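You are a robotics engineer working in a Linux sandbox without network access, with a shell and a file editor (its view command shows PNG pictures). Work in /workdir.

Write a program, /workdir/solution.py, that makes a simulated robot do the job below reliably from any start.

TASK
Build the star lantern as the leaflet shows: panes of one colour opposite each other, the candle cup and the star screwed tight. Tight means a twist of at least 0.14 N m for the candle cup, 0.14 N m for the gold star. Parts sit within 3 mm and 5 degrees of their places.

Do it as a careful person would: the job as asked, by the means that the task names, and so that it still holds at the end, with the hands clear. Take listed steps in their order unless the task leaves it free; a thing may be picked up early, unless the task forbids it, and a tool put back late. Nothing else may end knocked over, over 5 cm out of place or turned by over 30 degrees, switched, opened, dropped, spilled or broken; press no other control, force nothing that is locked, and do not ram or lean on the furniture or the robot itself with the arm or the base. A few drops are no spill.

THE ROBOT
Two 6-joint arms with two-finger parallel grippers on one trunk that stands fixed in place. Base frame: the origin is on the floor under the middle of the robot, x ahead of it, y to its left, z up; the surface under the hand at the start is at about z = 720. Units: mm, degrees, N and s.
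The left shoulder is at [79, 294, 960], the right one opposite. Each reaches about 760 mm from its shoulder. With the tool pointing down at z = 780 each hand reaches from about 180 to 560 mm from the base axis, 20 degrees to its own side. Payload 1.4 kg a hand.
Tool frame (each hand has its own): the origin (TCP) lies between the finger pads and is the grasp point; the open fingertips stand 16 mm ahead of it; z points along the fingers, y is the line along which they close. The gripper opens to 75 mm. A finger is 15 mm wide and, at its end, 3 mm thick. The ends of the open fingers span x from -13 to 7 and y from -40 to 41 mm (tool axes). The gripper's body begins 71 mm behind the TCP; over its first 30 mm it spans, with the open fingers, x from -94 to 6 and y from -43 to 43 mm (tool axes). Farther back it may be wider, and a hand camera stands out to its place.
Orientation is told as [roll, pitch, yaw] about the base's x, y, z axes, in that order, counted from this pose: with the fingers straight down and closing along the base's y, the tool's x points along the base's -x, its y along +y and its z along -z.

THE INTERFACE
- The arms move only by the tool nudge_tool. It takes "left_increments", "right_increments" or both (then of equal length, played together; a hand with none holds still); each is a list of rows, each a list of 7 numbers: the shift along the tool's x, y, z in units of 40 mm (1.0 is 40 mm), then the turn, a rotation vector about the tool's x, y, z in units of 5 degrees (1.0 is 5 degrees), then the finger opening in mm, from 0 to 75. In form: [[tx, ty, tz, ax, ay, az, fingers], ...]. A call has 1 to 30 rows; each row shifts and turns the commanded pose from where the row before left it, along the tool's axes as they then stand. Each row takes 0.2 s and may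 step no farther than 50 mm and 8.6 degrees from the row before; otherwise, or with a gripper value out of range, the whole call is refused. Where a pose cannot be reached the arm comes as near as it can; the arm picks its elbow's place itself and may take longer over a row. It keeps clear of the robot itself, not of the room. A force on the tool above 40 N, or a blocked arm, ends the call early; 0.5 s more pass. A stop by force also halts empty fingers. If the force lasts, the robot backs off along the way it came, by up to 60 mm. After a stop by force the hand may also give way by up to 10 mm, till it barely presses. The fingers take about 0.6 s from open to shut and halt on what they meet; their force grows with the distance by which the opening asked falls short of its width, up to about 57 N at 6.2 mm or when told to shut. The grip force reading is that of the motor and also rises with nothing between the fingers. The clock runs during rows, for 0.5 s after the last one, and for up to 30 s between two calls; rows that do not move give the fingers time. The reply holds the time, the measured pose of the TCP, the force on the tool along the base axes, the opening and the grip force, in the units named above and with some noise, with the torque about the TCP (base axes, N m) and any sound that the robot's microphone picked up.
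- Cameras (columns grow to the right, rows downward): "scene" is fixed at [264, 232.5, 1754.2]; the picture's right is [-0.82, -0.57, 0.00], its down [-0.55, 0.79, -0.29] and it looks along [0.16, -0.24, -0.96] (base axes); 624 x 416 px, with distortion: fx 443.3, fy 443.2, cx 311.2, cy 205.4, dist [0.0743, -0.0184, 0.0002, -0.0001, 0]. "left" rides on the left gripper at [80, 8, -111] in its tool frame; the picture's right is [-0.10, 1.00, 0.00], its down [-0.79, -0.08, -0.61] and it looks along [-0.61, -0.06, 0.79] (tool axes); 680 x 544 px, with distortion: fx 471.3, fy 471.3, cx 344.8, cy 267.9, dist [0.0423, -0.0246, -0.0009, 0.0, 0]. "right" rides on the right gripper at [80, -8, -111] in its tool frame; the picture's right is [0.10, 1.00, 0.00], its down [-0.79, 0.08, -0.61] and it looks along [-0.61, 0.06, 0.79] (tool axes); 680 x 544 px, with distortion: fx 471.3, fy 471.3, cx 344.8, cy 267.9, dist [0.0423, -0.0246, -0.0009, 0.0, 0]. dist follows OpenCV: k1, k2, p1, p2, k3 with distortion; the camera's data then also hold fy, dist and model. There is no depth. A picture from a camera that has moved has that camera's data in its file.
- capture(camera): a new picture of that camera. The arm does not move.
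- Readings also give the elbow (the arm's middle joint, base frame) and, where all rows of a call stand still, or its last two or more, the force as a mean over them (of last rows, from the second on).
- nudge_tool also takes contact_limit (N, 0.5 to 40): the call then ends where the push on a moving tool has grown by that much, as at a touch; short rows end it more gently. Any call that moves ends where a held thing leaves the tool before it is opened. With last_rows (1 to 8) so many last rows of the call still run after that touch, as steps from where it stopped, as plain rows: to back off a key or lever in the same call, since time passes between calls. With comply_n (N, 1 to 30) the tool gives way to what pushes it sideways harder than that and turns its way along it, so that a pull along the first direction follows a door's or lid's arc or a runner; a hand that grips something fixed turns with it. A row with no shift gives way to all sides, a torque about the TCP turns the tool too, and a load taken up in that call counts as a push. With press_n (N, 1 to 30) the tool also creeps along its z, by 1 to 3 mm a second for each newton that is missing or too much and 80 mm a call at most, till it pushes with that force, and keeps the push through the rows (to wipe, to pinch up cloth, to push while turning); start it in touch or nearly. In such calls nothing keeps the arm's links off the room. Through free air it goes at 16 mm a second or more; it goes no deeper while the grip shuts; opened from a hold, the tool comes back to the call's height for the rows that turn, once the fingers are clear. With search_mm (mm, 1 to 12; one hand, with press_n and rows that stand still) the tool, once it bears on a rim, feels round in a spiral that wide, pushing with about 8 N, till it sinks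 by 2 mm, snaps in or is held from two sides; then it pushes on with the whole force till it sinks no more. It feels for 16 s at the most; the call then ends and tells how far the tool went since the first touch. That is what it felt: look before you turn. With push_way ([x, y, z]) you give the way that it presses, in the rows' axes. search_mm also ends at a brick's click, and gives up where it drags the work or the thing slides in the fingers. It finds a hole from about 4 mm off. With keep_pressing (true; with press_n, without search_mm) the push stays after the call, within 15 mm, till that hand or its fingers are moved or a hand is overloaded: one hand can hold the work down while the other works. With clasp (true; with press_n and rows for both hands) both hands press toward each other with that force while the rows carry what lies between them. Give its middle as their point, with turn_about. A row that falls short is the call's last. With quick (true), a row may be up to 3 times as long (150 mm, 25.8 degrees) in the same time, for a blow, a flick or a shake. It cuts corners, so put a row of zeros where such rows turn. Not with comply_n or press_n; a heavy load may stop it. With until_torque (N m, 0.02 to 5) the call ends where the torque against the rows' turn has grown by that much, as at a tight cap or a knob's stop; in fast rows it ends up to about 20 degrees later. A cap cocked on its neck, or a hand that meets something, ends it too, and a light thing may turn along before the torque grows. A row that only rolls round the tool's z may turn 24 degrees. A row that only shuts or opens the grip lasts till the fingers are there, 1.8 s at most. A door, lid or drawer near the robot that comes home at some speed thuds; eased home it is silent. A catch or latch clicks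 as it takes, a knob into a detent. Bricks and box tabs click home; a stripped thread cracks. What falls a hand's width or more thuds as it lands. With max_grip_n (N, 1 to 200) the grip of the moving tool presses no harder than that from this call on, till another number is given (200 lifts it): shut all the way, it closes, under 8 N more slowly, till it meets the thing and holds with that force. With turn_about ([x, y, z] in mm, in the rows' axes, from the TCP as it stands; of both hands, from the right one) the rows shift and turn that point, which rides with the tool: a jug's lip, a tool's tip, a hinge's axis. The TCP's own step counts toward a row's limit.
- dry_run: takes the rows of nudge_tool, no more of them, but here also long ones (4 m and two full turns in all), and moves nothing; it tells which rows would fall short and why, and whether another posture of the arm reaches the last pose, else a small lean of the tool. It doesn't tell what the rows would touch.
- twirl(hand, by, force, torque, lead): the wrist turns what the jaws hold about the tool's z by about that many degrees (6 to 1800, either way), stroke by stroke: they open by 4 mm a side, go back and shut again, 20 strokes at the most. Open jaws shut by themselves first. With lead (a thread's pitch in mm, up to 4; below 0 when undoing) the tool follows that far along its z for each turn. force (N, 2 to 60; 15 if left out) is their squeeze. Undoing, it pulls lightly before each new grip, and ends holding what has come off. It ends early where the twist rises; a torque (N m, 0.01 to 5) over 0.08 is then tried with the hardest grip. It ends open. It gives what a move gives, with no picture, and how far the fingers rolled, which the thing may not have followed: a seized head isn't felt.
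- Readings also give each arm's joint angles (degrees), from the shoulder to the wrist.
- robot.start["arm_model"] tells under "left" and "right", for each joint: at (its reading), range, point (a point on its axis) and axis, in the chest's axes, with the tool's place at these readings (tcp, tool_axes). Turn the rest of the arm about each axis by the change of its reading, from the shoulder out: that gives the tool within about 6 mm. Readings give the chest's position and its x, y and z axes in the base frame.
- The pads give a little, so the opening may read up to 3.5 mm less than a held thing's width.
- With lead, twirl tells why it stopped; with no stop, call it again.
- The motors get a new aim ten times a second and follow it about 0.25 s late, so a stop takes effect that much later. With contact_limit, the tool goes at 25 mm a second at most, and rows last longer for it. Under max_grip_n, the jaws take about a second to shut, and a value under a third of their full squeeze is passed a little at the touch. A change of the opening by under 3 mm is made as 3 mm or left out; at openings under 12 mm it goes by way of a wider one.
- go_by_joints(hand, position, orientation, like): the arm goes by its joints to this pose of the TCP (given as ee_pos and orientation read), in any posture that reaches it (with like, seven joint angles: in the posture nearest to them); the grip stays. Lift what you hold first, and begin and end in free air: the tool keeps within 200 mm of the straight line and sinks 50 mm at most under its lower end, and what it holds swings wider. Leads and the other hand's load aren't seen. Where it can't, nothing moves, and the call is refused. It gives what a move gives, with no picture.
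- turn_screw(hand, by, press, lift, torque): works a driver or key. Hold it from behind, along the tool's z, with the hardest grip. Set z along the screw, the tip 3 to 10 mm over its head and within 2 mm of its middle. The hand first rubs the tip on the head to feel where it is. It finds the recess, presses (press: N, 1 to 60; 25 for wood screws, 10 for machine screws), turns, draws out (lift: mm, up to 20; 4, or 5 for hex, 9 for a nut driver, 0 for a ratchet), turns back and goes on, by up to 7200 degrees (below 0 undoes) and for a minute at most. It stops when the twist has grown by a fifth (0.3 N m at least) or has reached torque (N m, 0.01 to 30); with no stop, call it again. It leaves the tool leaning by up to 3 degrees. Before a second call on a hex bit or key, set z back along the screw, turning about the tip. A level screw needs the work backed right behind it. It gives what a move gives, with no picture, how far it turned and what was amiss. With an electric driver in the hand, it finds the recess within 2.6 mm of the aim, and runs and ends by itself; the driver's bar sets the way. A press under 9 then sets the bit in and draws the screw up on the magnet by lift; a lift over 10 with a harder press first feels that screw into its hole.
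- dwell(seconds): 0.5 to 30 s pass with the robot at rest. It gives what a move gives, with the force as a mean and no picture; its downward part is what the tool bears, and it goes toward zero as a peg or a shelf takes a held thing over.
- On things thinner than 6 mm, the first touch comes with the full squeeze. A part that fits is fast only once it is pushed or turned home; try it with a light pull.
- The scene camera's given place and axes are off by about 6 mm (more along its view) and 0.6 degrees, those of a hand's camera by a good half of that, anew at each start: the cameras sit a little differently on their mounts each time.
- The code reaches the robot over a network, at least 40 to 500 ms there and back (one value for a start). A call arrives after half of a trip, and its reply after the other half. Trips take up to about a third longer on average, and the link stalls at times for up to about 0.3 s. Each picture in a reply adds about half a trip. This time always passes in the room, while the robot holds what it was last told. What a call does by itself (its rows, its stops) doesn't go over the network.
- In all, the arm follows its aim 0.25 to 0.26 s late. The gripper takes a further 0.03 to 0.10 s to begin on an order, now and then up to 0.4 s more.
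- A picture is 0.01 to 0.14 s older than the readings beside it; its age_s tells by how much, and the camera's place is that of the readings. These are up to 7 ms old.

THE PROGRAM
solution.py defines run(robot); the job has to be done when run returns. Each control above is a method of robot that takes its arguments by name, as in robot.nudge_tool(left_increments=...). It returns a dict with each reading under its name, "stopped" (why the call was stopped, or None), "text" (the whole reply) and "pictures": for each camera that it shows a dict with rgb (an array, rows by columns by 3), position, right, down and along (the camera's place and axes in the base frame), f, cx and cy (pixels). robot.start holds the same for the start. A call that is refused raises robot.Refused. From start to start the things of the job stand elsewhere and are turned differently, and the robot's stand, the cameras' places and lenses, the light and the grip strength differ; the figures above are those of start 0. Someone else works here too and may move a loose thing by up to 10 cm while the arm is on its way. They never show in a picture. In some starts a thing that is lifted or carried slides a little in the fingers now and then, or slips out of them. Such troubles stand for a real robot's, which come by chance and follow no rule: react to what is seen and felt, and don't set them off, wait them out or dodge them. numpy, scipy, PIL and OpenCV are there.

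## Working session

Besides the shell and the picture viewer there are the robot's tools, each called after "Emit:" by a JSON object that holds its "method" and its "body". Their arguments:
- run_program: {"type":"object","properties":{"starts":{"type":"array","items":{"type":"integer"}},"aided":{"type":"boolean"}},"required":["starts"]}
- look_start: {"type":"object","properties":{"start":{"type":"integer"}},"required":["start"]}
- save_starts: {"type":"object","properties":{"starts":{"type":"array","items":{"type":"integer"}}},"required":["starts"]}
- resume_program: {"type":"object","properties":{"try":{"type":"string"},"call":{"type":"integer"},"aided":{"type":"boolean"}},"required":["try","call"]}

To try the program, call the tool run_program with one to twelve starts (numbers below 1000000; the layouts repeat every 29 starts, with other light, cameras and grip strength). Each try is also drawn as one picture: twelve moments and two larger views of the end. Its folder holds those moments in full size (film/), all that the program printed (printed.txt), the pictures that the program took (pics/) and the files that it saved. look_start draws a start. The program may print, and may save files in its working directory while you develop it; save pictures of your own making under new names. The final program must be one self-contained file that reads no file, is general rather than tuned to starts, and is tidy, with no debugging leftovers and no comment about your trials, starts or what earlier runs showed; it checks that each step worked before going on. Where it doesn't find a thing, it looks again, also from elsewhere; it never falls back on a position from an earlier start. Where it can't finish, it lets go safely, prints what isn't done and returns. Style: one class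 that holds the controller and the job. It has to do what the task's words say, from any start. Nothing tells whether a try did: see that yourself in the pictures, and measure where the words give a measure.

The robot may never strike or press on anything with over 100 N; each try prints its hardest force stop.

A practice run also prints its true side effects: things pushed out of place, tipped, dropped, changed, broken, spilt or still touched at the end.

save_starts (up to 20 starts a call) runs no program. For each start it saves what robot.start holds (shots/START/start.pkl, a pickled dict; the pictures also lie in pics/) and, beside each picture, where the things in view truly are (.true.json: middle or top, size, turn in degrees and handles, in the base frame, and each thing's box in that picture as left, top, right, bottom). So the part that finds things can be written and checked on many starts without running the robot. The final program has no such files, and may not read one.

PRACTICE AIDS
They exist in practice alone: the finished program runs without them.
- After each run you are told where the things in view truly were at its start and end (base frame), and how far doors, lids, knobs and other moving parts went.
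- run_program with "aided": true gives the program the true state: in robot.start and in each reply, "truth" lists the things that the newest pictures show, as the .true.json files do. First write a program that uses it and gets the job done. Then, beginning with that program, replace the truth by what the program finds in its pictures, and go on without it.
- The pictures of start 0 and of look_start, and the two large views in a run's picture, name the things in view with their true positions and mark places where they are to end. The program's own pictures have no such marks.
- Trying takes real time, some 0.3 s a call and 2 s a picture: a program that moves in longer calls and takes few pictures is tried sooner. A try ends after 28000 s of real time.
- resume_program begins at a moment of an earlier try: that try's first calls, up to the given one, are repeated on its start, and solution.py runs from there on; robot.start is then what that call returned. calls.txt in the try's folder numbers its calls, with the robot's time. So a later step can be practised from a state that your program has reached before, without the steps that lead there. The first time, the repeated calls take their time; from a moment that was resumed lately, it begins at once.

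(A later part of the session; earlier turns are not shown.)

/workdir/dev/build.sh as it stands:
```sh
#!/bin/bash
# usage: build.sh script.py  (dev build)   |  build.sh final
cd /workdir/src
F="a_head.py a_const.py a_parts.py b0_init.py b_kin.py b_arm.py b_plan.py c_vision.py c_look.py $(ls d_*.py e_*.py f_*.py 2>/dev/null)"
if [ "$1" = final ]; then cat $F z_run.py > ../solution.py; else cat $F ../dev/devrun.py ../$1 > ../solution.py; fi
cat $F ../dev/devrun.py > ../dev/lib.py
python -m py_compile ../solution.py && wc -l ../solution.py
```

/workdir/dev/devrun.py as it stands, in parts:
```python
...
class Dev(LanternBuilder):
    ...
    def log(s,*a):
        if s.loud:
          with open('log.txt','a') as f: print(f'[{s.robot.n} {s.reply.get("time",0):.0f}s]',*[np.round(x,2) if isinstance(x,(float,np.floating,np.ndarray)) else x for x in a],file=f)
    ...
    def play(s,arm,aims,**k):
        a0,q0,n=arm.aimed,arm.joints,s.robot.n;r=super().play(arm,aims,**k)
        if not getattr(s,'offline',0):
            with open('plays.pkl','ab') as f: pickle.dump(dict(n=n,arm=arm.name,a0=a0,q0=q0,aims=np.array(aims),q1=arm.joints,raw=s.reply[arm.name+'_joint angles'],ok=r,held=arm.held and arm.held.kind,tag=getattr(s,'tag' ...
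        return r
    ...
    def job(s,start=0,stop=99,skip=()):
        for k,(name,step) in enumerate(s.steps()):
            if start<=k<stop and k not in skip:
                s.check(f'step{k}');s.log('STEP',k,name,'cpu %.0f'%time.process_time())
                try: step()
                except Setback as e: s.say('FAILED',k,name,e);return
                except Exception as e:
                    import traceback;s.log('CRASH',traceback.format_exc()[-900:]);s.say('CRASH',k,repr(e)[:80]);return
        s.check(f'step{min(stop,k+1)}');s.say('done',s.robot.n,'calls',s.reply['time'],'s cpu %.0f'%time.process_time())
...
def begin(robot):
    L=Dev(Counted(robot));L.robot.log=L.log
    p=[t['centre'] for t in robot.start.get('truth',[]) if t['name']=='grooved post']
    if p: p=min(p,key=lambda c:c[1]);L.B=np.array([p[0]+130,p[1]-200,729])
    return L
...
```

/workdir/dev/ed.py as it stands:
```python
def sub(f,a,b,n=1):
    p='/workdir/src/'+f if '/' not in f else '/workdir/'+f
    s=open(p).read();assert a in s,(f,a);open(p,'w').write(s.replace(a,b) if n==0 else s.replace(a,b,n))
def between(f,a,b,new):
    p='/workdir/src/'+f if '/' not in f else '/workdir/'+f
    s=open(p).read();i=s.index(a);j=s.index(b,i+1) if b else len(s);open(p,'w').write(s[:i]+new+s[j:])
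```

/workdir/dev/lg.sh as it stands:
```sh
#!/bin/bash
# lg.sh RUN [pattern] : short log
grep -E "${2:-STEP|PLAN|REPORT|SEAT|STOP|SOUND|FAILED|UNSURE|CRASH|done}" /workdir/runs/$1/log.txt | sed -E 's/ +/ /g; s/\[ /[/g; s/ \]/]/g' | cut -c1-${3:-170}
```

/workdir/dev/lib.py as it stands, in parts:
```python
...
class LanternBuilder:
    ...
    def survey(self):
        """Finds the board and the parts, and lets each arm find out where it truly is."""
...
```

```bash
cd /workdir; for r in 023_start0 023_start1 023_start4; do grep STEP runs/$r/log.txt; ls -l --time-style=full-iso runs/$r/ck/step*.pkl | awk '{print $7,$9}' | sort | cut -c1-8,19-80 | tr '\n' ' '; done
```

```text
[23 76s] STEP 0 candle cup cpu 11
[94 209s] STEP 1 screwing the cup tight cpu 24
[253 575s] STEP 2 candle cpu 37
[297 667s] STEP 3 far right post cpu 45
[445 923s] STEP 4 far left post cpu 69
[512 1041s] STEP 5 near right post cpu 79
[751 1393s] STEP 6 near left post cpu 111
[808 1504s] STEP 7 far red pane cpu 123
19:15:50 runs/023_start0/ck/step0.pkl 19:17:10 runs/023_start0/ck/step1.pkl 19:20:50 runs/023_start0/ck/step2.pkl 19:21:41 runs/023_start0/ck/step3.pkl 19:24:12 runs/023_start0/ck/step4.pkl 19:25:31 runs/023_start0/ck/step5.pkl 19:29:31 runs/023_start0/ck/step6.pkl 19:30:38 runs/023_start0/ck/step7.pkl [24 77s] STEP 0 candle cup cpu 10
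[98 216s] STEP 1 screwing the cup tight cpu 22
[284 633s] STEP 2 candle cpu 39
[339 735s] STEP 3 far right post cpu 47
[389 833s] STEP 4 far left post cpu 57
[455 969s] STEP 5 near right post cpu 71
[838 1552s] STEP 6 near left post cpu 130
[945 1739s] STEP 7 far red pane cpu 148
19:15:52 runs/023_start1/ck/step0.pkl 19:17:14 runs/023_start1/ck/step1.pkl 19:21:21 runs/023_start1/ck/step2.pkl 19:22:20 runs/023_start1/ck/step3.pkl 19:23:21 runs/023_start1/ck/step4.pkl 19:24:46 runs/023_start1/ck/step5.pkl 19:31:30 runs/023_start1/ck/step6.pkl 19:33:24 runs/023_start1/ck/step7.pkl [23 69s] STEP 0 candle cup cpu 10
[102 194s] STEP 1 screwing the cup tight cpu 21
[424 773s] STEP 2 candle cpu 42
[477 863s] STEP 3 far right post cpu 51
[529 952s] STEP 4 far left post cpu 62
[747 1304s] STEP 5 near right post cpu 99
[878 1511s] STEP 6 near left post cpu 128
19:15:49 runs/023_start4/ck/step0.pkl 19:17:05 runs/023_start4/ck/step1.pkl 19:22:31 runs/023_start4/ck/step2.pkl 19:23:28 runs/023_start4/ck/step3.pkl 19:24:29 runs/023_start4/ck/step4.pkl 19:28:55 runs/023_start4/ck/step5.pkl 19:31:12 runs/023_start4/ck/step6.pkl 
```

```bash
cd /workdir; free -m; python - <<'E'
import sys;sys.path.insert(0,'dev')
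from ed import *
sub('dev/devrun.py',"""        a0,q0,n=arm.aimed,arm.joints,s.robot.n;r=""","""        if s.reply.get('time',0)>getattr(s,'limit',1e9): raise TimeoutError('time limit')
        a0,q0,n=arm.aimed,arm.joints,s.robot.n;r=""")
sub('dev/devrun.py',"""'cpu %.0f'%time.process_time())
                try: step()""","""'cpu %.0f'%time.process_time(),'MB',__import__('resource').getrusage(0).ru_maxrss//1024)
                try: step()""")
E
cat > t/j2.py <<'E'
def run(robot):
    n=int(os.getcwd().split('start')[-1]);L=begin(robot);L.weigh=1;L.limit=2100
    try: L.survey()
    except Exception as e:
        import traceback;L.log('CRASH',traceback.format_exc()[-900:]);print('CRASH',repr(e)[:80]);return
    L.log([p.colour for p in L.panes])
    if n in (3,5,6,9,26): L.job(3,11)
    else: L.job(3,15,skip=(7,8,9,10))
E
dev/build.sh t/j2.py; (while true; do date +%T; free -m | sed -n 2p; uptime; sleep 120; done > tmp/mon.txt 2>&1 &)
```

```text
               total        used        free      shared  buff/cache   available
Mem:            3984         337        3529          13         343        3647
Swap:              0           0           0
1997 ../solution.py
```

Emit:
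{"method": "run_program", "body": {"starts": [0,1,4,11,14,3,5,6,9,26], "aided": true}}

```text
start 0: the program ran to its end; ended at 1758 s after 781 calls; force stops 1, the hardest at 40 N; side effects: farol base tipped; farol post is still touched; farol frame does not stay where it was left; picture: runs/031_start0/film.png
truly, at the start (base frame, mm): short candle middle [415.0, -103.0, 765.0], turned -8.0 degrees; grooved post middle [430.0, 210.0, 807.0], turned -90.0 degrees; grooved post middle [430.0, 270.0, 807.0], turned -90.0 degrees; grooved post middle [430.0, 330.0, 807.0], turned -90.0 degrees; grooved post middle [430.0, 390.0, 807.0], turned -90.0 degrees; red pane middle [440.0, -217.0, 793.0], turned 0.0 degrees; green pane middle [440.0, -269.0, 793.0], turned 0.0 degrees; red pane middle [440.0, -321.0, 793.0], turned 0.0 degrees; green pane middle [440.0, -373.0, 793.0], turned 0.0 degrees; top frame middle [588.0, 276.0, 738.0], turned -38.0 degrees; tin roof middle [600.0, -240.0, 768.0], turned -90.0 degrees; candle cup middle [415.0, -41.0, 744.0], turned -148.0 degrees; gold star middle [357.0, -75.0, 737.0], turned 36.0 degrees; lantern board middle [515.0, 10.0, 734.0], turned -90.0 degrees; lantern base middle [560.0, 10.0, 742.0], turned -90.0 degrees; yellow t-shirt middle [685.0, -532.0, 758.0], its own corners (two of the hem, then the upper outer ends) [[687.0, -605.0, 721.0], [677.0, -544.0, 721.0], [771.0, -477.0, 721.0], [605.0, -586.0, 721.0]], the middle of its top edge [687.0, -452.0, 732.0], 18% lying open
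truly, at the end (base frame, mm): short candle middle [415.0, -103.0, 765.0], turned -8.0 degrees; grooved post middle [456.0, 94.0, 751.0], turned 55.0 degrees; grooved post middle [296.0, 370.0, 804.0], turned 139.0 degrees; grooved post middle [390.0, 11.0, 742.0], turned 0.0 degrees; grooved post middle [380.0, 10.0, 761.0], turned -119.0 degrees; red pane middle [440.0, -217.0, 793.0], turned 0.0 degrees; green pane middle [440.0, -269.0, 793.0], turned 0.0 degrees; red pane middle [440.0, -321.0, 793.0], turned 0.0 degrees; green pane middle [440.0, -373.0, 793.0], turned 0.0 degrees; top frame middle [312.0, 274.0, 738.0], turned 138.0 degrees; tin roof middle [628.0, 13.0, 762.0], turned -106.0 degrees; candle cup middle [415.0, -41.0, 744.0], turned -148.0 degrees; gold star middle [357.0, -75.0, 737.0], turned 36.0 degrees; lantern base middle [488.0, 11.0, 795.0], turned -125.0 degrees; lantern board middle [515.0, 10.0, 734.0], turned -90.0 degrees; lantern leaflet middle [820.0, 107.0, 853.0], turned -84.0 degrees
467 the roof is not on its seat; trying again
532 the roof is not to be found; trying again
597 the roof is not to be found; trying again
653 the roof is not to be found; trying again
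715 the roof is not to be found; trying again
781 the roof is not to be found; trying again
FAILED 12 roof the roof could not be put in

start 1: the program ran to its end; ended at 1794 s after 785 calls; force stops 0; side effects: none; picture: runs/031_start1/film.png
truly, at the start (base frame, mm): short candle middle [411.0, -105.0, 765.0], turned 36.0 degrees; grooved post middle [480.0, 160.0, 807.0], turned -90.0 degrees; grooved post middle [480.0, 220.0, 807.0], turned -90.0 degrees; grooved post middle [480.0, 280.0, 807.0], turned -90.0 degrees; grooved post middle [480.0, 340.0, 807.0], turned -90.0 degrees; red pane middle [490.0, -267.0, 793.0], turned 0.0 degrees; green pane middle [490.0, -319.0, 793.0], turned 0.0 degrees; red pane middle [490.0, -371.0, 793.0], turned 0.0 degrees; green pane middle [490.0, -423.0, 793.0], turned 0.0 degrees; top frame middle [637.0, 226.0, 738.0], turned 114.0 degrees; tin roof middle [664.0, -382.0, 768.0], turned 120.0 degrees; candle cup middle [532.0, 101.0, 744.0], turned -60.0 degrees; gold star middle [395.0, -184.0, 735.0], turned -26.0 degrees; lantern board middle [565.0, -40.0, 734.0], turned -90.0 degrees; lantern base middle [610.0, -40.0, 742.0], turned -90.0 degrees
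truly, at the end (base frame, mm): short candle middle [411.0, -105.0, 765.0], turned 36.0 degrees; grooved post middle [660.0, -91.0, 811.0], turned -91.0 degrees; grooved post middle [661.0, 9.0, 811.0], turned -1.0 degrees; grooved post middle [561.0, 11.0, 811.0], turned 89.0 degrees; grooved post middle [559.0, -89.0, 811.0], turned 179.0 degrees; red pane middle [490.0, -263.0, 793.0], turned 0.0 degrees; green pane middle [490.0, -320.0, 793.0], turned 0.0 degrees; red pane middle [490.0, -372.0, 793.0], turned 0.0 degrees; green pane middle [490.0, -424.0, 793.0], turned 0.0 degrees; top frame middle [610.0, -40.0, 884.0], turned 179.0 degrees; tin roof middle [610.0, -40.0, 922.0], turned 178.0 degrees; candle cup middle [532.0, 101.0, 744.0], turned -60.0 degrees; gold star middle [610.0, -40.0, 981.0], turned 179.0 degrees; lantern base middle [610.0, -40.0, 742.0], turned -91.0 degrees; lantern board middle [565.0, -40.0, 734.0], turned -90.0 degrees; lantern leaflet middle [885.0, -36.0, 853.0], turned -91.0 degrees
122 no free way for the left arm; trying again
431 the star is not where it was; trying again
459 the star is not where it was; trying again
done 785 calls 1794.2 s cpu 270

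start 4: the program ran to its end; ended at 1687 s after 787 calls; force stops 0; side effects: none; picture: runs/031_start4/film.png
truly, at the start (base frame, mm): short candle middle [469.0, -160.0, 765.0], turned -24.0 degrees; grooved post middle [480.0, 110.0, 807.0], turned -90.0 degrees; grooved post middle [480.0, 170.0, 807.0], turned -90.0 degrees; grooved post middle [480.0, 230.0, 807.0], turned -90.0 degrees; grooved post middle [480.0, 290.0, 807.0], turned -90.0 degrees; red pane middle [490.0, -317.0, 793.0], turned 0.0 degrees; green pane middle [490.0, -369.0, 793.0], turned 0.0 degrees; red pane middle [490.0, -421.0, 793.0], turned 0.0 degrees; green pane middle [490.0, -473.0, 793.0], turned 0.0 degrees; top frame middle [660.0, 198.0, 738.0], turned 90.0 degrees; tin roof middle [656.0, -440.0, 768.0], turned -158.0 degrees; candle cup middle [570.0, 49.0, 744.0], turned -30.0 degrees; gold star middle [397.0, -146.0, 733.0], turned 112.0 degrees
truly, at the end (base frame, mm): short candle middle [469.0, -160.0, 765.0], turned -24.0 degrees; grooved post middle [559.0, -139.0, 811.0], turned 179.0 degrees; grooved post middle [659.0, -140.0, 811.0], turned -89.0 degrees; grooved post middle [660.0, -40.0, 811.0], turned 0.0 degrees; grooved post middle [560.0, -39.0, 811.0], turned 179.0 degrees; red pane middle [490.0, -314.0, 793.0], turned 0.0 degrees; green pane middle [490.0, -366.0, 793.0], turned 0.0 degrees; red pane middle [490.0, -418.0, 793.0], turned 0.0 degrees; green pane middle [490.0, -470.0, 793.0], turned 0.0 degrees; top frame middle [609.0, -89.0, 884.0], turned -1.0 degrees; tin roof middle [609.0, -89.0, 922.0], turned -92.0 degrees; candle cup middle [570.0, 49.0, 744.0], turned -30.0 degrees; gold star middle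 [609.0, -89.0, 981.0], turned 88.0 degrees; lantern base middle [610.0, -90.0, 742.0], turned -91.0 degrees; lantern board middle [565.0, -90.0, 734.0], turned -90.0 degrees; lantern leaflet middle [880.0, -132.0, 853.0], turned -95.0 degrees
529 the star is not where it was; trying again
539 the star is not where it was; trying again
548 the star has shifted; trying again
done 787 calls 1687.4 s cpu 267

start 11: the program ran to its end; ended at 2108 s after 963 calls; force stops 0; side effects: none; picture: runs/031_start11/film.png
truly, at the start (base frame, mm): short candle middle [409.0, -188.0, 765.0], turned -41.0 degrees; grooved post middle [480.0, 110.0, 807.0], turned -90.0 degrees; grooved post middle [480.0, 170.0, 807.0], turned -90.0 degrees; grooved post middle [480.0, 230.0, 807.0], turned -90.0 degrees; grooved post middle [480.0, 290.0, 807.0], turned -90.0 degrees; red pane middle [490.0, -317.0, 793.0], turned 0.0 degrees; green pane middle [490.0, -369.0, 793.0], turned 0.0 degrees; red pane middle [490.0, -421.0, 793.0], turned 0.0 degrees; green pane middle [490.0, -473.0, 793.0], turned 0.0 degrees; top frame middle [646.0, 130.0, 738.0], turned 61.0 degrees; tin roof middle [706.0, -425.0, 768.0], turned 176.0 degrees; candle cup middle [517.0, 15.0, 744.0], turned 95.0 degrees; gold star middle [532.0, -202.0, 737.0], turned -69.0 degrees
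truly, at the end (base frame, mm): short candle middle [409.0, -188.0, 765.0], turned -41.0 degrees; grooved post middle [559.0, -40.0, 811.0], turned 180.0 degrees; grooved post middle [659.0, -140.0, 811.0], turned -90.0 degrees; grooved post middle [659.0, -40.0, 811.0], turned 90.0 degrees; grooved post middle [559.0, -140.0, 811.0], turned 180.0 degrees; red pane middle [490.0, -317.0, 793.0], turned 0.0 degrees; green pane middle [490.0, -369.0, 793.0], turned 0.0 degrees; red pane middle [490.0, -421.0, 793.0], turned 0.0 degrees; green pane middle [490.0, -473.0, 793.0], turned 0.0 degrees; top frame middle [610.0, -91.0, 884.0], turned 90.0 degrees; tin roof middle [706.0, -425.0, 768.0], turned 176.0 degrees; candle cup middle [517.0, 15.0, 744.0], turned 95.0 degrees; gold star middle [533.0, -203.0, 737.0], turned -69.0 degrees; lantern board middle [565.0, -90.0, 734.0], turned -90.0 degrees; lantern base middle [609.0, -90.0, 742.0], turned -90.0 degrees; lantern leaflet middle [850.0, -29.0, 853.0], turned -91.0 degrees
679 the roof is not to be found; trying again
735 the roof is not to be found; trying again
797 the roof is not to be found; trying again
867 the roof is not to be found; trying again
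936 the roof is not to be found; trying again
CRASH 12 TimeoutError('time limit')

start 14: the program ran to its end; ended at 858 s after 365 calls; force stops 0; side effects: none; picture: runs/031_start14/film.png
truly, at the start (base frame, mm): short candle middle [333.0, -178.0, 756.0], turned 40.0 degrees; grooved post middle [430.0, 210.0, 807.0], turned -90.0 degrees; grooved post middle [430.0, 270.0, 807.0], turned -90.0 degrees; grooved post middle [430.0, 330.0, 807.0], turned -90.0 degrees; grooved post middle [430.0, 390.0, 807.0], turned -90.0 degrees; red pane middle [440.0, -217.0, 793.0], turned 0.0 degrees; green pane middle [440.0, -269.0, 793.0], turned 0.0 degrees; red pane middle [440.0, -321.0, 793.0], turned 0.0 degrees; green pane middle [440.0, -373.0, 793.0], turned 0.0 degrees; top frame middle [640.0, 253.0, 738.0], turned -1.0 degrees; tin roof middle [601.0, -315.0, 768.0], turned 31.0 degrees; candle cup middle [522.0, 142.0, 744.0], turned -107.0 degrees; gold star middle [511.0, -130.0, 737.0], turned -16.0 degrees; lantern board middle [515.0, 10.0, 734.0], turned -90.0 degrees; lantern base middle [560.0, 10.0, 742.0], turned -90.0 degrees
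truly, at the end (base frame, mm): short candle middle [333.0, -178.0, 756.0], turned 40.0 degrees; grooved post middle [510.0, 60.0, 811.0], turned 90.0 degrees; grooved post middle [510.0, -40.0, 811.0], turned -180.0 degrees; grooved post middle [610.0, 60.0, 811.0], turned 0.0 degrees; grooved post middle [610.0, -40.0, 811.0], turned -90.0 degrees; red pane middle [440.0, -217.0, 793.0], turned 0.0 degrees; green pane middle [440.0, -269.0, 793.0], turned 0.0 degrees; red pane middle [440.0, -321.0, 793.0], turned 0.0 degrees; green pane middle [440.0, -373.0, 793.0], turned 0.0 degrees; top frame middle [561.0, 9.0, 884.0], turned 0.0 degrees; tin roof middle [561.0, 9.0, 922.0], turned 90.0 degrees; candle cup middle [522.0, 142.0, 744.0], turned -107.0 degrees; gold star middle [510.0, -129.0, 737.0], turned -16.0 degrees; lantern board middle [515.0, 10.0, 734.0], turned -90.0 degrees; lantern base middle [560.0, 10.0, 742.0], turned -90.0 degrees; lantern leaflet middle [827.0, 38.0, 853.0], turned -89.0 degrees
365 no grip reaches the star; trying again
365 no grip reaches the star; trying again
365 no grip reaches the star; trying again
365 no grip reaches the star; trying again
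365 no grip reaches the star; trying again
365 no grip reaches the star; trying again
365 no grip reaches the star; trying again
365 no grip reaches the star; trying again
365 no grip reaches the star; trying again
365 no grip reaches the star; trying again
FAILED 13 gold star the star could not be put in

start 3: the program ran to its end; ended at 1069 s after 544 calls; force stops 0; side effects: none; picture: runs/031_start3/film.png
truly, at the start (base frame, mm): short candle middle [463.0, -28.0, 765.0], turned -177.0 degrees; grooved post middle [430.0, 260.0, 807.0], turned -90.0 degrees; grooved post middle [430.0, 320.0, 807.0], turned -90.0 degrees; grooved post middle [430.0, 380.0, 807.0], turned -90.0 degrees; grooved post middle [430.0, 440.0, 807.0], turned -90.0 degrees; red pane middle [440.0, -167.0, 793.0], turned 0.0 degrees; green pane middle [440.0, -219.0, 793.0], turned 0.0 degrees; red pane middle [440.0, -271.0, 793.0], turned 0.0 degrees; green pane middle [440.0, -323.0, 793.0], turned 0.0 degrees; top frame middle [632.0, 377.0, 738.0], turned 36.0 degrees; tin roof middle [599.0, -232.0, 768.0], turned 73.0 degrees; candle cup middle [521.0, 159.0, 744.0], turned 13.0 degrees; gold star middle [453.0, -82.0, 737.0], turned 46.0 degrees; lantern board middle [515.0, 60.0, 734.0], turned -90.0 degrees; lantern base middle [560.0, 60.0, 742.0], turned -90.0 degrees
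truly, at the end (base frame, mm): short candle middle [463.0, -28.0, 765.0], turned -177.0 degrees; grooved post middle [509.0, 110.0, 811.0], turned 90.0 degrees; grooved post middle [610.0, 110.0, 811.0], turned 0.0 degrees; grooved post middle [509.0, 9.0, 811.0], turned -180.0 degrees; grooved post middle [610.0, 9.0, 811.0], turned -91.0 degrees; red pane middle [610.0, 59.0, 811.0], turned 90.0 degrees; green pane middle [561.0, 110.0, 811.0], turned 0.0 degrees; red pane middle [510.0, 59.0, 811.0], turned 90.0 degrees; green pane middle [559.0, 9.0, 811.0], turned 0.0 degrees; top frame middle [632.0, 377.0, 738.0], turned 36.0 degrees; tin roof middle [599.0, -232.0, 768.0], turned 73.0 degrees; candle cup middle [521.0, 159.0, 744.0], turned 13.0 degrees; gold star middle [451.0, -83.0, 737.0], turned 46.0 degrees; lantern base middle [560.0, 60.0, 742.0], turned -90.0 degrees; lantern board middle [515.0, 60.0, 734.0], turned -90.0 degrees; lantern leaflet middle [841.0, 156.0, 853.0], turned -88.0 degrees
done 544 calls 1068.5 s cpu 192

start 5: the program ran to its end; ended at 1407 s after 858 calls; force stops 0; side effects: none; picture: runs/031_start5/film.png
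truly, at the start (base frame, mm): short candle middle [493.0, -106.0, 765.0], turned -177.0 degrees; grooved post middle [480.0, 160.0, 807.0], turned -90.0 degrees; grooved post middle [480.0, 220.0, 807.0], turned -90.0 degrees; grooved post middle [480.0, 280.0, 807.0], turned -90.0 degrees; grooved post middle [480.0, 340.0, 807.0], turned -90.0 degrees; red pane middle [490.0, -267.0, 793.0], turned 0.0 degrees; green pane middle [490.0, -319.0, 793.0], turned 0.0 degrees; red pane middle [490.0, -371.0, 793.0], turned 0.0 degrees; green pane middle [490.0, -423.0, 793.0], turned 0.0 degrees; top frame middle [673.0, 262.0, 738.0], turned -95.0 degrees; tin roof middle [654.0, -351.0, 768.0], turned -38.0 degrees; candle cup middle [506.0, 69.0, 744.0], turned -118.0 degrees; gold star middle [371.0, -168.0, 732.0], turned -89.0 degrees; lantern board middle [565.0, -40.0, 734.0], turned -90.0 degrees; lantern base middle [610.0, -40.0, 742.0], turned -90.0 degrees
truly, at the end (base frame, mm): short candle middle [493.0, -106.0, 765.0], turned -177.0 degrees; grooved post middle [660.0, -90.0, 811.0], turned -90.0 degrees; grooved post middle [660.0, 10.0, 811.0], turned 0.0 degrees; grooved post middle [560.0, 10.0, 811.0], turned 90.0 degrees; grooved post middle [559.0, -90.0, 811.0], turned 179.0 degrees; red pane middle [559.0, -39.0, 811.0], turned 89.0 degrees; green pane middle [611.0, 10.0, 811.0], turned 0.0 degrees; red pane middle [660.0, -39.0, 811.0], turned 90.0 degrees; green pane middle [609.0, -90.0, 811.0], turned 1.0 degrees; top frame middle [673.0, 262.0, 738.0], turned -95.0 degrees; tin roof middle [654.0, -351.0, 768.0], turned -38.0 degrees; candle cup middle [506.0, 69.0, 744.0], turned -118.0 degrees; gold star middle [370.0, -168.0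, 732.0], turned -89.0 degrees; lantern base middle [609.0, -40.0, 742.0], turned -90.0 degrees; lantern board middle [565.0, -40.0, 734.0], turned -90.0 degrees; lantern leaflet middle [877.0, -19.0, 853.0], turned -94.0 degrees
480 a goal of the right arm is out of reach; trying again
798 a goal of the right arm is out of reach; trying again
done 858 calls 1407.5 s cpu 255

start 6: the program ran to its end; ended at 1366 s after 636 calls; force stops 0; side effects: none; picture: runs/031_start6/film.png
truly, at the start (base frame, mm): short candle middle [408.0, -186.0, 765.0], turned -50.0 degrees; grooved post middle [480.0, 110.0, 807.0], turned -90.0 degrees; grooved post middle [480.0, 170.0, 807.0], turned -90.0 degrees; grooved post middle [480.0, 230.0, 807.0], turned -90.0 degrees; grooved post middle [480.0, 290.0, 807.0], turned -90.0 degrees; red pane middle [490.0, -317.0, 793.0], turned 0.0 degrees; green pane middle [490.0, -369.0, 793.0], turned 0.0 degrees; red pane middle [490.0, -421.0, 793.0], turned 0.0 degrees; green pane middle [490.0, -473.0, 793.0], turned 0.0 degrees; top frame middle [669.0, 184.0, 738.0], turned -31.0 degrees; tin roof middle [684.0, -429.0, 768.0], turned 67.0 degrees; candle cup middle [562.0, 26.0, 744.0], turned -1.0 degrees; gold star middle [488.0, -190.0, 737.0], turned -169.0 degrees
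truly, at the end (base frame, mm): short candle middle [408.0, -186.0, 765.0], turned -50.0 degrees; grooved post middle [559.0, -140.0, 811.0], turned 180.0 degrees; grooved post middle [659.0, -140.0, 811.0], turned -90.0 degrees; grooved post middle [559.0, -40.0, 811.0], turned 180.0 degrees; grooved post middle [659.0, -40.0, 811.0], turned 90.0 degrees; red pane middle [559.0, -91.0, 811.0], turned 89.0 degrees; green pane middle [610.0, -41.0, 811.0], turned 0.0 degrees; red pane middle [659.0, -91.0, 811.0], turned 90.0 degrees; green pane middle [608.0, -141.0, 811.0], turned 0.0 degrees; top frame middle [669.0, 184.0, 738.0], turned -31.0 degrees; tin roof middle [684.0, -429.0, 768.0], turned 67.0 degrees; candle cup middle [562.0, 26.0, 744.0], turned -1.0 degrees; gold star middle [486.0, -190.0, 737.0], turned -169.0 degrees; lantern base middle [609.0, -90.0, 742.0], turned -90.0 degrees; lantern board middle [565.0, -90.0, 734.0], turned -90.0 degrees; lantern leaflet middle [880.0, -32.0, 853.0], turned -93.0 degrees
165 the post is not where it was; trying again
done 636 calls 1365.6 s cpu 226

start 9: the program ran to its end; ended at 1219 s after 622 calls; force stops 0; side effects: none; picture: runs/031_start9/film.png
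truly, at the start (base frame, mm): short candle middle [480.0, -104.0, 765.0], turned 78.0 degrees; grooved post middle [380.0, 210.0, 807.0], turned -90.0 degrees; grooved post middle [380.0, 270.0, 807.0], turned -90.0 degrees; grooved post middle [380.0, 330.0, 807.0], turned -90.0 degrees; grooved post middle [380.0, 390.0, 807.0], turned -90.0 degrees; red pane middle [390.0, -217.0, 793.0], turned 0.0 degrees; green pane middle [390.0, -269.0, 793.0], turned 0.0 degrees; red pane middle [390.0, -321.0, 793.0], turned 0.0 degrees; green pane middle [390.0, -373.0, 793.0], turned 0.0 degrees; top frame middle [553.0, 329.0, 738.0], turned 103.0 degrees; tin roof middle [533.0, -259.0, 768.0], turned -169.0 degrees; candle cup middle [390.0, -8.0, 744.0], turned -122.0 degrees; gold star middle [412.0, -107.0, 737.0], turned 85.0 degrees; lantern board middle [465.0, 10.0, 734.0], turned -90.0 degrees; lantern base middle [510.0, 10.0, 742.0], turned -90.0 degrees
truly, at the end (base frame, mm): short candle middle [480.0, -104.0, 765.0], turned 78.0 degrees; grooved post middle [459.0, 60.0, 811.0], turned 90.0 degrees; grooved post middle [459.0, -40.0, 811.0], turned -180.0 degrees; grooved post middle [560.0, 61.0, 811.0], turned 0.0 degrees; grooved post middle [560.0, -40.0, 811.0], turned -90.0 degrees; red pane middle [559.0, 10.0, 811.0], turned 90.0 degrees; green pane middle [509.0, -40.0, 811.0], turned 0.0 degrees; red pane middle [460.0, 9.0, 811.0], turned 90.0 degrees; green pane middle [510.0, 60.0, 811.0], turned 1.0 degrees; top frame middle [553.0, 329.0, 738.0], turned 103.0 degrees; tin roof middle [533.0, -259.0, 768.0], turned -169.0 degrees; candle cup middle [390.0, -8.0, 744.0], turned -122.0 degrees; gold star middle [411.0, -109.0,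 737.0], turned 85.0 degrees; lantern base middle [510.0, 10.0, 742.0], turned -90.0 degrees; lantern board middle [465.0, 10.0, 734.0], turned -90.0 degrees; lantern leaflet middle [784.0, -19.0, 853.0], turned -87.0 degrees
done 622 calls 1218.8 s cpu 201

start 26: the program ran to its end; ended at 1189 s after 403 calls; force stops 0; side effects: none; picture: runs/031_start26/film.png
truly, at the start (base frame, mm): short candle middle [434.0, -196.0, 765.0], turned -1.0 degrees; grooved post middle [480.0, 60.0, 807.0], turned -90.0 degrees; grooved post middle [480.0, 120.0, 807.0], turned -90.0 degrees; grooved post middle [480.0, 180.0, 807.0], turned -90.0 degrees; grooved post middle [480.0, 240.0, 807.0], turned -90.0 degrees; red pane middle [490.0, -367.0, 793.0], turned 0.0 degrees; green pane middle [490.0, -419.0, 793.0], turned 0.0 degrees; red pane middle [490.0, -471.0, 793.0], turned 0.0 degrees; green pane middle [490.0, -523.0, 793.0], turned 0.0 degrees; top frame middle [679.0, 143.0, 738.0], turned -108.0 degrees; tin roof middle [691.0, -469.0, 768.0], turned -115.0 degrees; candle cup middle [493.0, -7.0, 744.0], turned 78.0 degrees; gold star middle [380.0, -278.0, 729.0], turned -172.0 degrees; lantern board middle [565.0, -140.0, 734.0], turned -90.0 degrees; lantern base middle [610.0, -140.0, 742.0], turned -90.0 degrees
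truly, at the end (base frame, mm): short candle middle [434.0, -196.0, 765.0], turned -1.0 degrees; grooved post middle [480.0, 60.0, 807.0], turned -90.0 degrees; grooved post middle [473.0, -166.0, 739.0], turned 31.0 degrees; grooved post middle [659.0, -191.0, 811.0], turned -90.0 degrees; grooved post middle [480.0, 240.0, 807.0], turned -90.0 degrees; red pane middle [490.0, -367.0, 793.0], turned 0.0 degrees; green pane middle [490.0, -419.0, 793.0], turned 0.0 degrees; red pane middle [490.0, -471.0, 793.0], turned 0.0 degrees; green pane middle [490.0, -523.0, 793.0], turned 0.0 degrees; top frame middle [679.0, 143.0, 738.0], turned -108.0 degrees; tin roof middle [691.0, -469.0, 768.0], turned -115.0 degrees; candle cup middle [493.0, -7.0, 744.0], turned 78.0 degrees; gold star middle [380.0, -278.0, 729.0], turned -172.0 degrees; lantern board middle [565.0, -140.0, 734.0], turned -90.0 degrees; lantern base middle [609.0, -140.0, 742.0], turned -90.0 degrees; lantern leaflet middle [882.0, -112.0, 853.0], turned -89.0 degrees
116 the post has slipped out of the hand; trying again
147 the post is not to be found; trying again
187 the post is not to be found; trying again
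217 the post is not to be found; trying again
254 the post is not to be found; trying again
291 the post is not to be found; trying again
331 the post is not to be found; trying again
365 the post is not to be found; trying again
403 the post is not to be found; trying again
FAILED 4 far left post the post could not be put in
```

```bash
cd /workdir; tail -9 tmp/mon.txt; for n in 0 1 4 11 14; do echo == $n; dev/lg.sh 031_start$n "STEP|PLAN|REPORT|SEAT|STOP|SOUND|FAILED|CRASH|done|WEIGH" 110 | grep -v "no grip reaches"; done
```

```text
05:20:25
Mem:            3984         758        2721          13         747        3226
 05:20:25 up 12:44,  0 users,  load average: 0.88, 2.79, 3.68
05:22:25
Mem:            3984         503        3100          13         623        3481
 05:22:25 up 12:46,  0 users,  load average: 0.67, 2.07, 3.31
05:24:25
Mem:            3984         353        3507          13         365        3630
 05:24:25 up 12:48,  0 users,  load average: 0.29, 1.46, 2.93
== 0
[33 100s] STEP 3 far right post cpu 27 MB 160
[33 100s] PLAN post left 4.35 grip [0. 0. 112.] tilt 60 berth h0 lean0 cpu 1
[81 200s] SEAT post 0.86 [0.1 0.11 0.71 -0.69 0.11 0.19]
[84 212s] STEP 4 far left post cpu 44 MB 160
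[84 212s] PLAN post left 3.95 grip [0. 0. 112.] tilt 40 berth h0 lean0 cpu 1
[130 301s] SEAT post 0.81 [-0.28 0.52 -0.41 -0.68 0.1 0.55]
[133 313s] STEP 5 near right post cpu 59 MB 160
[133 313s] PLAN post left 4.28 grip [0. 0. 112.] tilt 50 berth h0 lean0 cpu 1
[175 396s] SEAT post 0.8 [-0.46 -0.1 0.06 -0.54 0.28 0.24]
[177 407s] STEP 6 near left post cpu 76 MB 160
[177 407s] PLAN post left 3.47 grip [0. 0. 112.] tilt 20 berth h0 lean0 cpu 1
[219 502s] SEAT post 0.85 [-0.95 0.09 0.58 -0.54 0.38 -0.02]
[222 516s] STEP 11 top frame cpu 97 MB 196
[225 523s] PLAN frame left 3.39 grip [0. 50. 17.] tilt 50 berth h0 lean0 cpu 0
[243 556s] WEIGH frame 0.59 per -0.47 half 1.39 1.24
[279 620s] SEAT frame 0.82 [-0.21 -0.05 0.04 -0.19 0. 0.51]
[281 631s] STEP 12 roof cpu 116 MB 196
[285 642s] PLAN roof right -5.37 grip [0. 0. 66.] tilt 20 via cpu 3
[303 681s] WEIGH roof 1.65 per -0.33 half 1.35 0.94
[316 698s] PLAN roof right -5.15 grip [0. 0. 66.] tilt 20 via cpu 2
[332 727s] WEIGH roof 1.93 per -0.33 half 0.87 0.98
[345 744s] PLAN roof right -5.5 grip [0. 0. 66.] tilt 20 via cpu 2
[360 771s] WEIGH roof 1.42 per -0.34 half 1.15 1.04
[374 791s] PLAN roof right 3.54 grip [0. 0. 66.] tilt 20 via cpu 1
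[391 820s] WEIGH roof 0.98 per -0.35 half 1.45 1.07
[404 838s] PLAN roof right 3.9 grip [0. 0. 62.] tilt 50 berth h0 lean0 cpu 0
[423 874s] WEIGH roof 1.67 per -0.84 half 1.37 1.3
[467 959s] SEAT roof 0.11 [0.11 0.52 0.55 0.48 -0.07 0.08]
[467 959s] REPORT the roof is not on its seat; trying again
[501 1044s] STOP nudge_tool stopped in row 11 (right hand): the force on the tool passed its limit at 40 N (th
[532 1131s] REPORT the roof is not to be found; trying again
[597 1295s] REPORT the roof is not to be found; trying again
[653 1431s] REPORT the roof is not to be found; trying again
[715 1596s] REPORT the roof is not to be found; trying again
[781 1757s] REPORT the roof is not to be found; trying again
[781 1757s] FAILED 12 roof the roof could not be put in
== 1
[34 101s] STEP 3 far right post cpu 26 MB 160
[34 101s] PLAN post right 3.79 grip [0. 0. 112.] tilt 60 berth h0 lean0 cpu 1
[77 195s] SEAT post 0.78 [0.11 -0.65 -0.33 0.27 -0.21 0.8]
[80 205s] STEP 4 far left post cpu 42 MB 160
[80 205s] PLAN post left 2.69 grip [0. 6.93 132.] tilt 60 berth h0 lean0 cpu 0
[118 294s] SEAT post 0.7 [0.47 -0.18 0.58 0.34 -0.15 -4.02]
[121 308s] STEP 5 near right post cpu 56 MB 160
[121 308s] PLAN post left 4.26 grip [0. 0. 112.] tilt 70 berth h0 lean0 cpu 0
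[122 309s] REPORT no free way for the left arm; trying again
[122 309s] PLAN post left 4.5 grip [0. 0. 112.] tilt 70 berth h0 lean0 cpu 0
[215 484s] SEAT post 0.76 [0.47 -0.06 -0.83 0.22 -0.12 0.41]
[217 494s] STEP 6 near left post cpu 98 MB 160
[217 494s] PLAN post left 3.56 grip [0. 0. 112.] tilt 30 berth h0 lean0 cpu 0
[278 611s] SEAT post 0.76 [0.15 0.18 -0.16 0.38 -0.02 0.18]
[280 621s] STEP 11 top frame cpu 117 MB 169
[284 634s] PLAN frame left 3.1 grip [0. 50. 20.] tilt 30 via cpu 0
[300 664s] WEIGH frame 0.36 per -0.53 half 0.87 1.0
[313 681s] PLAN frame left 3.26 grip [0. 50. 17.] tilt 50 berth h0 lean0 cpu 0
[328 713s] WEIGH frame 1.76 per -0.21 half 0.94 0.99
[350 760s] SEAT frame 0.79 [-0.87 -0.67 0.11 0.26 -0.15 -0.04]
[352 771s] STEP 12 roof cpu 136 MB 169
[355 778s] PLAN roof right 3.83 grip [0. 0. 62.] tilt 60 berth h0 lean0 cpu 0
[372 812s] WEIGH roof 2.98 per -0.49 half 1.76 0.91
[413 889s] SEAT roof 0.74 [0.21 1.1 1.28 -0.01 -0.17 0.58]
[415 900s] STEP 13 gold star cpu 154 MB 169
[422 925s] PLAN star right 3.73 grip [2.5 -4.33 17.] tilt 90 berth h0 lean0 cpu 3
[431 954s] REPORT the star is not where it was; trying again
[452 1029s] PLAN star right 3.59 grip [2.5 -4.33 12.] tilt 90 berth h0 lean0 cpu 3
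[459 1055s] REPORT the star is not where it was; trying again
[462 1064s] PLAN star right 2.25 grip [2.33 8.69 6.] tilt 90 via cpu 6
[489 1126s] PLAN star right 3.75 grip [-2.29 -8.56 13.56] tilt 80 berth h0 lean0 cpu 3
[608 1327s] SEAT star 0.62 [-0.09 -0.3 3.2 0.51 0.28 1.3]
[611 1340s] STEP 14 screwing the star tight cpu 243 MB 169
[785 1794s] done 785 calls 1794.2 s cpu 270
== 4
[33 90s] STEP 3 far right post cpu 25 MB 177
[33 90s] PLAN post right 3.95 grip [0. 0. 112.] tilt 60 berth h0 lean0 cpu 1
[79 177s] SEAT post 0.76 [-0.12 0.36 0.71 0.12 0.04 0.16]
[82 189s] STEP 4 far left post cpu 41 MB 177
[82 189s] PLAN post left 3.16 grip [0. 6.13 133.14] tilt 50 via cpu 1
[109 244s] PLAN post left 3.15 grip [0. 7.52 114.74] tilt 70 berth h0 lean0 cpu 1
[155 334s] SEAT post 0.77 [0.62 1.17 1.33 0.17 -0.03 2.97]
[158 346s] STEP 5 near right post cpu 65 MB 177
[158 346s] PLAN post right 3.89 grip [0. 0. 112.] tilt 40 berth h0 lean0 cpu 1
[230 492s] SEAT post 0.81 [0.21 -1.24 0.14 0.06 -0.05 -0.18]
[233 505s] STEP 6 near left post cpu 91 MB 177
[233 505s] PLAN post left -5.18 grip [-6.93 0. 116.] tilt 60 via cpu 12
[259 561s] PLAN post left 1.58 grip [0. 7.88 129.39] tilt 80 via cpu 12
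[289 628s] PLAN post right 2.71 grip [0. 6.93 132.] tilt 60 berth h0 lean0 cpu 0
[338 725s] SEAT post 0.72 [-0.39 -0.15 0.51 0.5 0.19 -0.42]
[341 735s] STEP 11 top frame cpu 141 MB 177
[344 743s] PLAN frame left 2.86 grip [0. 50. 20.] tilt 40 via cpu 1
[358 770s] WEIGH frame 1.0 per -0.61 half 1.65 1.29
[372 788s] PLAN frame right 2.59 grip [-10. 50. 17.] tilt 50 berth h0 lean0 cpu 0
[390 827s] WEIGH frame 1.05 per -0.94 half 0.92 1.16
[443 904s] SEAT frame 0.79 [0. 0.3 0.23 0.02 0.1 0.44]
[445 915s] STEP 12 roof cpu 172 MB 177
[448 923s] PLAN roof right 3.83 grip [0. 0. 62.] tilt 60 berth h0 lean0 cpu 0
[465 953s] WEIGH roof 1.83 per -0.47 half 1.2 0.89
[506 1019s] SEAT roof 0.77 [0.36 0.26 1.12 0.02 0.02 0.29]
[509 1030s] STEP 13 gold star cpu 190 MB 177
[526 1084s] PLAN star right 3.04 grip [2.29 -8.56 13.56] tilt 80 berth h0 lean0 cpu 2
[529 1096s] REPORT the star is not where it was; trying again
[536 1116s] PLAN star right 2.68 grip [-0. -8.46 2.92] tilt 110 via cpu 4
[539 1130s] REPORT the star is not where it was; trying again
[542 1136s] PLAN star left 2.68 grip [-2.29 -8.56 10.44] tilt 100 berth h0 lean0 cpu 2
[548 1157s] REPORT the star has shifted; trying again
[548 1157s] PLAN star left 3.81 grip [-2.33 -8.69 12.] tilt 90 berth h0 lean0 cpu 2
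[611 1248s] SEAT star 0.67 [0.39 -0.21 3.48 0.11 -0.21 0.58]
[613 1256s] STEP 14 screwing the star tight cpu 245 MB 177
[787 1687s] done 787 calls 1687.4 s cpu 267
== 11
[32 93s] STEP 3 far right post cpu 25 MB 160
[32 93s] PLAN post right 3.98 grip [0. 0. 112.] tilt 60 berth h0 lean0 cpu 1
[79 186s] SEAT post 0.82 [0.32 -0.63 -0.28 0.07 0.02 0.44]
[82 197s] STEP 4 far left post cpu 41 MB 160
[82 197s] PLAN post right 3.22 grip [-7.88 0. 113.39] tilt 80 via cpu 2
[110 249s] PLAN post right 2.8 grip [0. 6.93 116.] tilt 60 berth h0 lean0 cpu 1
[153 334s] SEAT post 0.74 [-0.11 -1.51 0.19 0.08 0.16 0.23]
[156 346s] STEP 5 near right post cpu 63 MB 161
[156 346s] PLAN post left 3.91 grip [0. 0. 112.] tilt 70 berth h0 lean0 cpu 0
[234 492s] SEAT post 0.77 [0.69 0.23 -0.96 0.01 0.05 0.87]
[236 501s] STEP 6 near left post cpu 91 MB 161
[236 501s] PLAN post right 2.88 grip [-8. 0. 112.] tilt 90 via cpu 5
[264 572s] PLAN post right 3.01 grip [0. 6.93 132.] tilt 60 berth h0 lean0 cpu 0
[540 988s] SEAT post 0.8 [1.03 -0.09 -0.46 0. -0.13 1.14]
[543 1000s] STEP 11 top frame cpu 202 MB 161
[547 1011s] PLAN frame left 2.79 grip [-10. 50. 17.] tilt 50 berth h0 lean0 cpu 0
[566 1044s] WEIGH frame 1.02 per -0.69 half 1.19 1.0
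[595 1102s] SEAT frame 0.75 [0.38 -0.88 0.28 0.19 -0.01 0.01]
[597 1112s] STEP 12 roof cpu 217 MB 161
[679 1353s] REPORT the roof is not to be found; trying again
[735 1495s] REPORT the roof is not to be found; trying again
[797 1658s] REPORT the roof is not to be found; trying again
[867 1836s] REPORT the roof is not to be found; trying again
[936 2030s] REPORT the roof is not to be found; trying again
[963 2108s] CRASH (self.board.pose, (*spot, 0)), [], (300, 360)):
 done = self.follow(arm, np.concatenate([np.linspace(a, b, 8) for a, b in zip(path, path[1:])]))
 done = self.play(arm, aims + [aims[-1], aims[-1] if push else self.resting(arm, path[-1])], **options)
[963 2108s] CRASH 12 TimeoutError('time limit')
== 14
[32 98s] STEP 3 far right post cpu 26 MB 178
[32 98s] PLAN post left 4.37 grip [0. 0. 112.] tilt 60 berth h0 lean0 cpu 1
[88 210s] SEAT post 0.82 [0.34 -0.08 0.73 -0.47 0.11 0.03]
[90 220s] STEP 4 far left post cpu 43 MB 178
[90 220s] PLAN post left 3.92 grip [0. 0. 112.] tilt 40 berth h0 lean0 cpu 1
[137 320s] SEAT post 0.76 [-0.37 0.14 0.29 -0.42 0.08 -0.42]
[140 333s] STEP 5 near right post cpu 59 MB 178
[140 333s] PLAN post left 4.06 grip [0. 0. 112.] tilt 50 berth h0 lean0 cpu 1
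[179 417s] SEAT post 0.79 [-0.07 0.8 0.59 -0.26 0.25 0.76]
[182 431s] STEP 6 near left post cpu 78 MB 178
[182 431s] PLAN post left 3.33 grip [0. 0. 95.] tilt 20 berth h0 lean0 cpu 0
[232 541s] SEAT post 0.78 [-0.47 0.37 1.81 -0.5 0.58 -0.27]
[235 556s] STEP 11 top frame cpu 99 MB 197
[259 620s] PLAN frame left 3.31 grip [0. 50. 20.] tilt 40 berth h0 lean0 cpu 0
[278 656s] WEIGH frame 1.54 per -0.59 half 1.23 1.09
[302 702s] SEAT frame 0.8 [0.06 -0.19 -0.04 -0.06 -0.08 0.17]
[304 713s] STEP 12 roof cpu 128 MB 197
[307 721s] PLAN roof right 3.9 grip [0. 0. 62.] tilt 50 berth h0 lean0 cpu 0
[322 755s] WEIGH roof 0.47 per -0.37 half 1.08 1.09
[359 835s] SEAT roof 0.87 [0.55 -1.11 0.81 -0.14 0.23 0.15]
[361 845s] STEP 13 gold star cpu 146 MB 197
[365 857s] FAILED 13 gold star the star could not be put in
```

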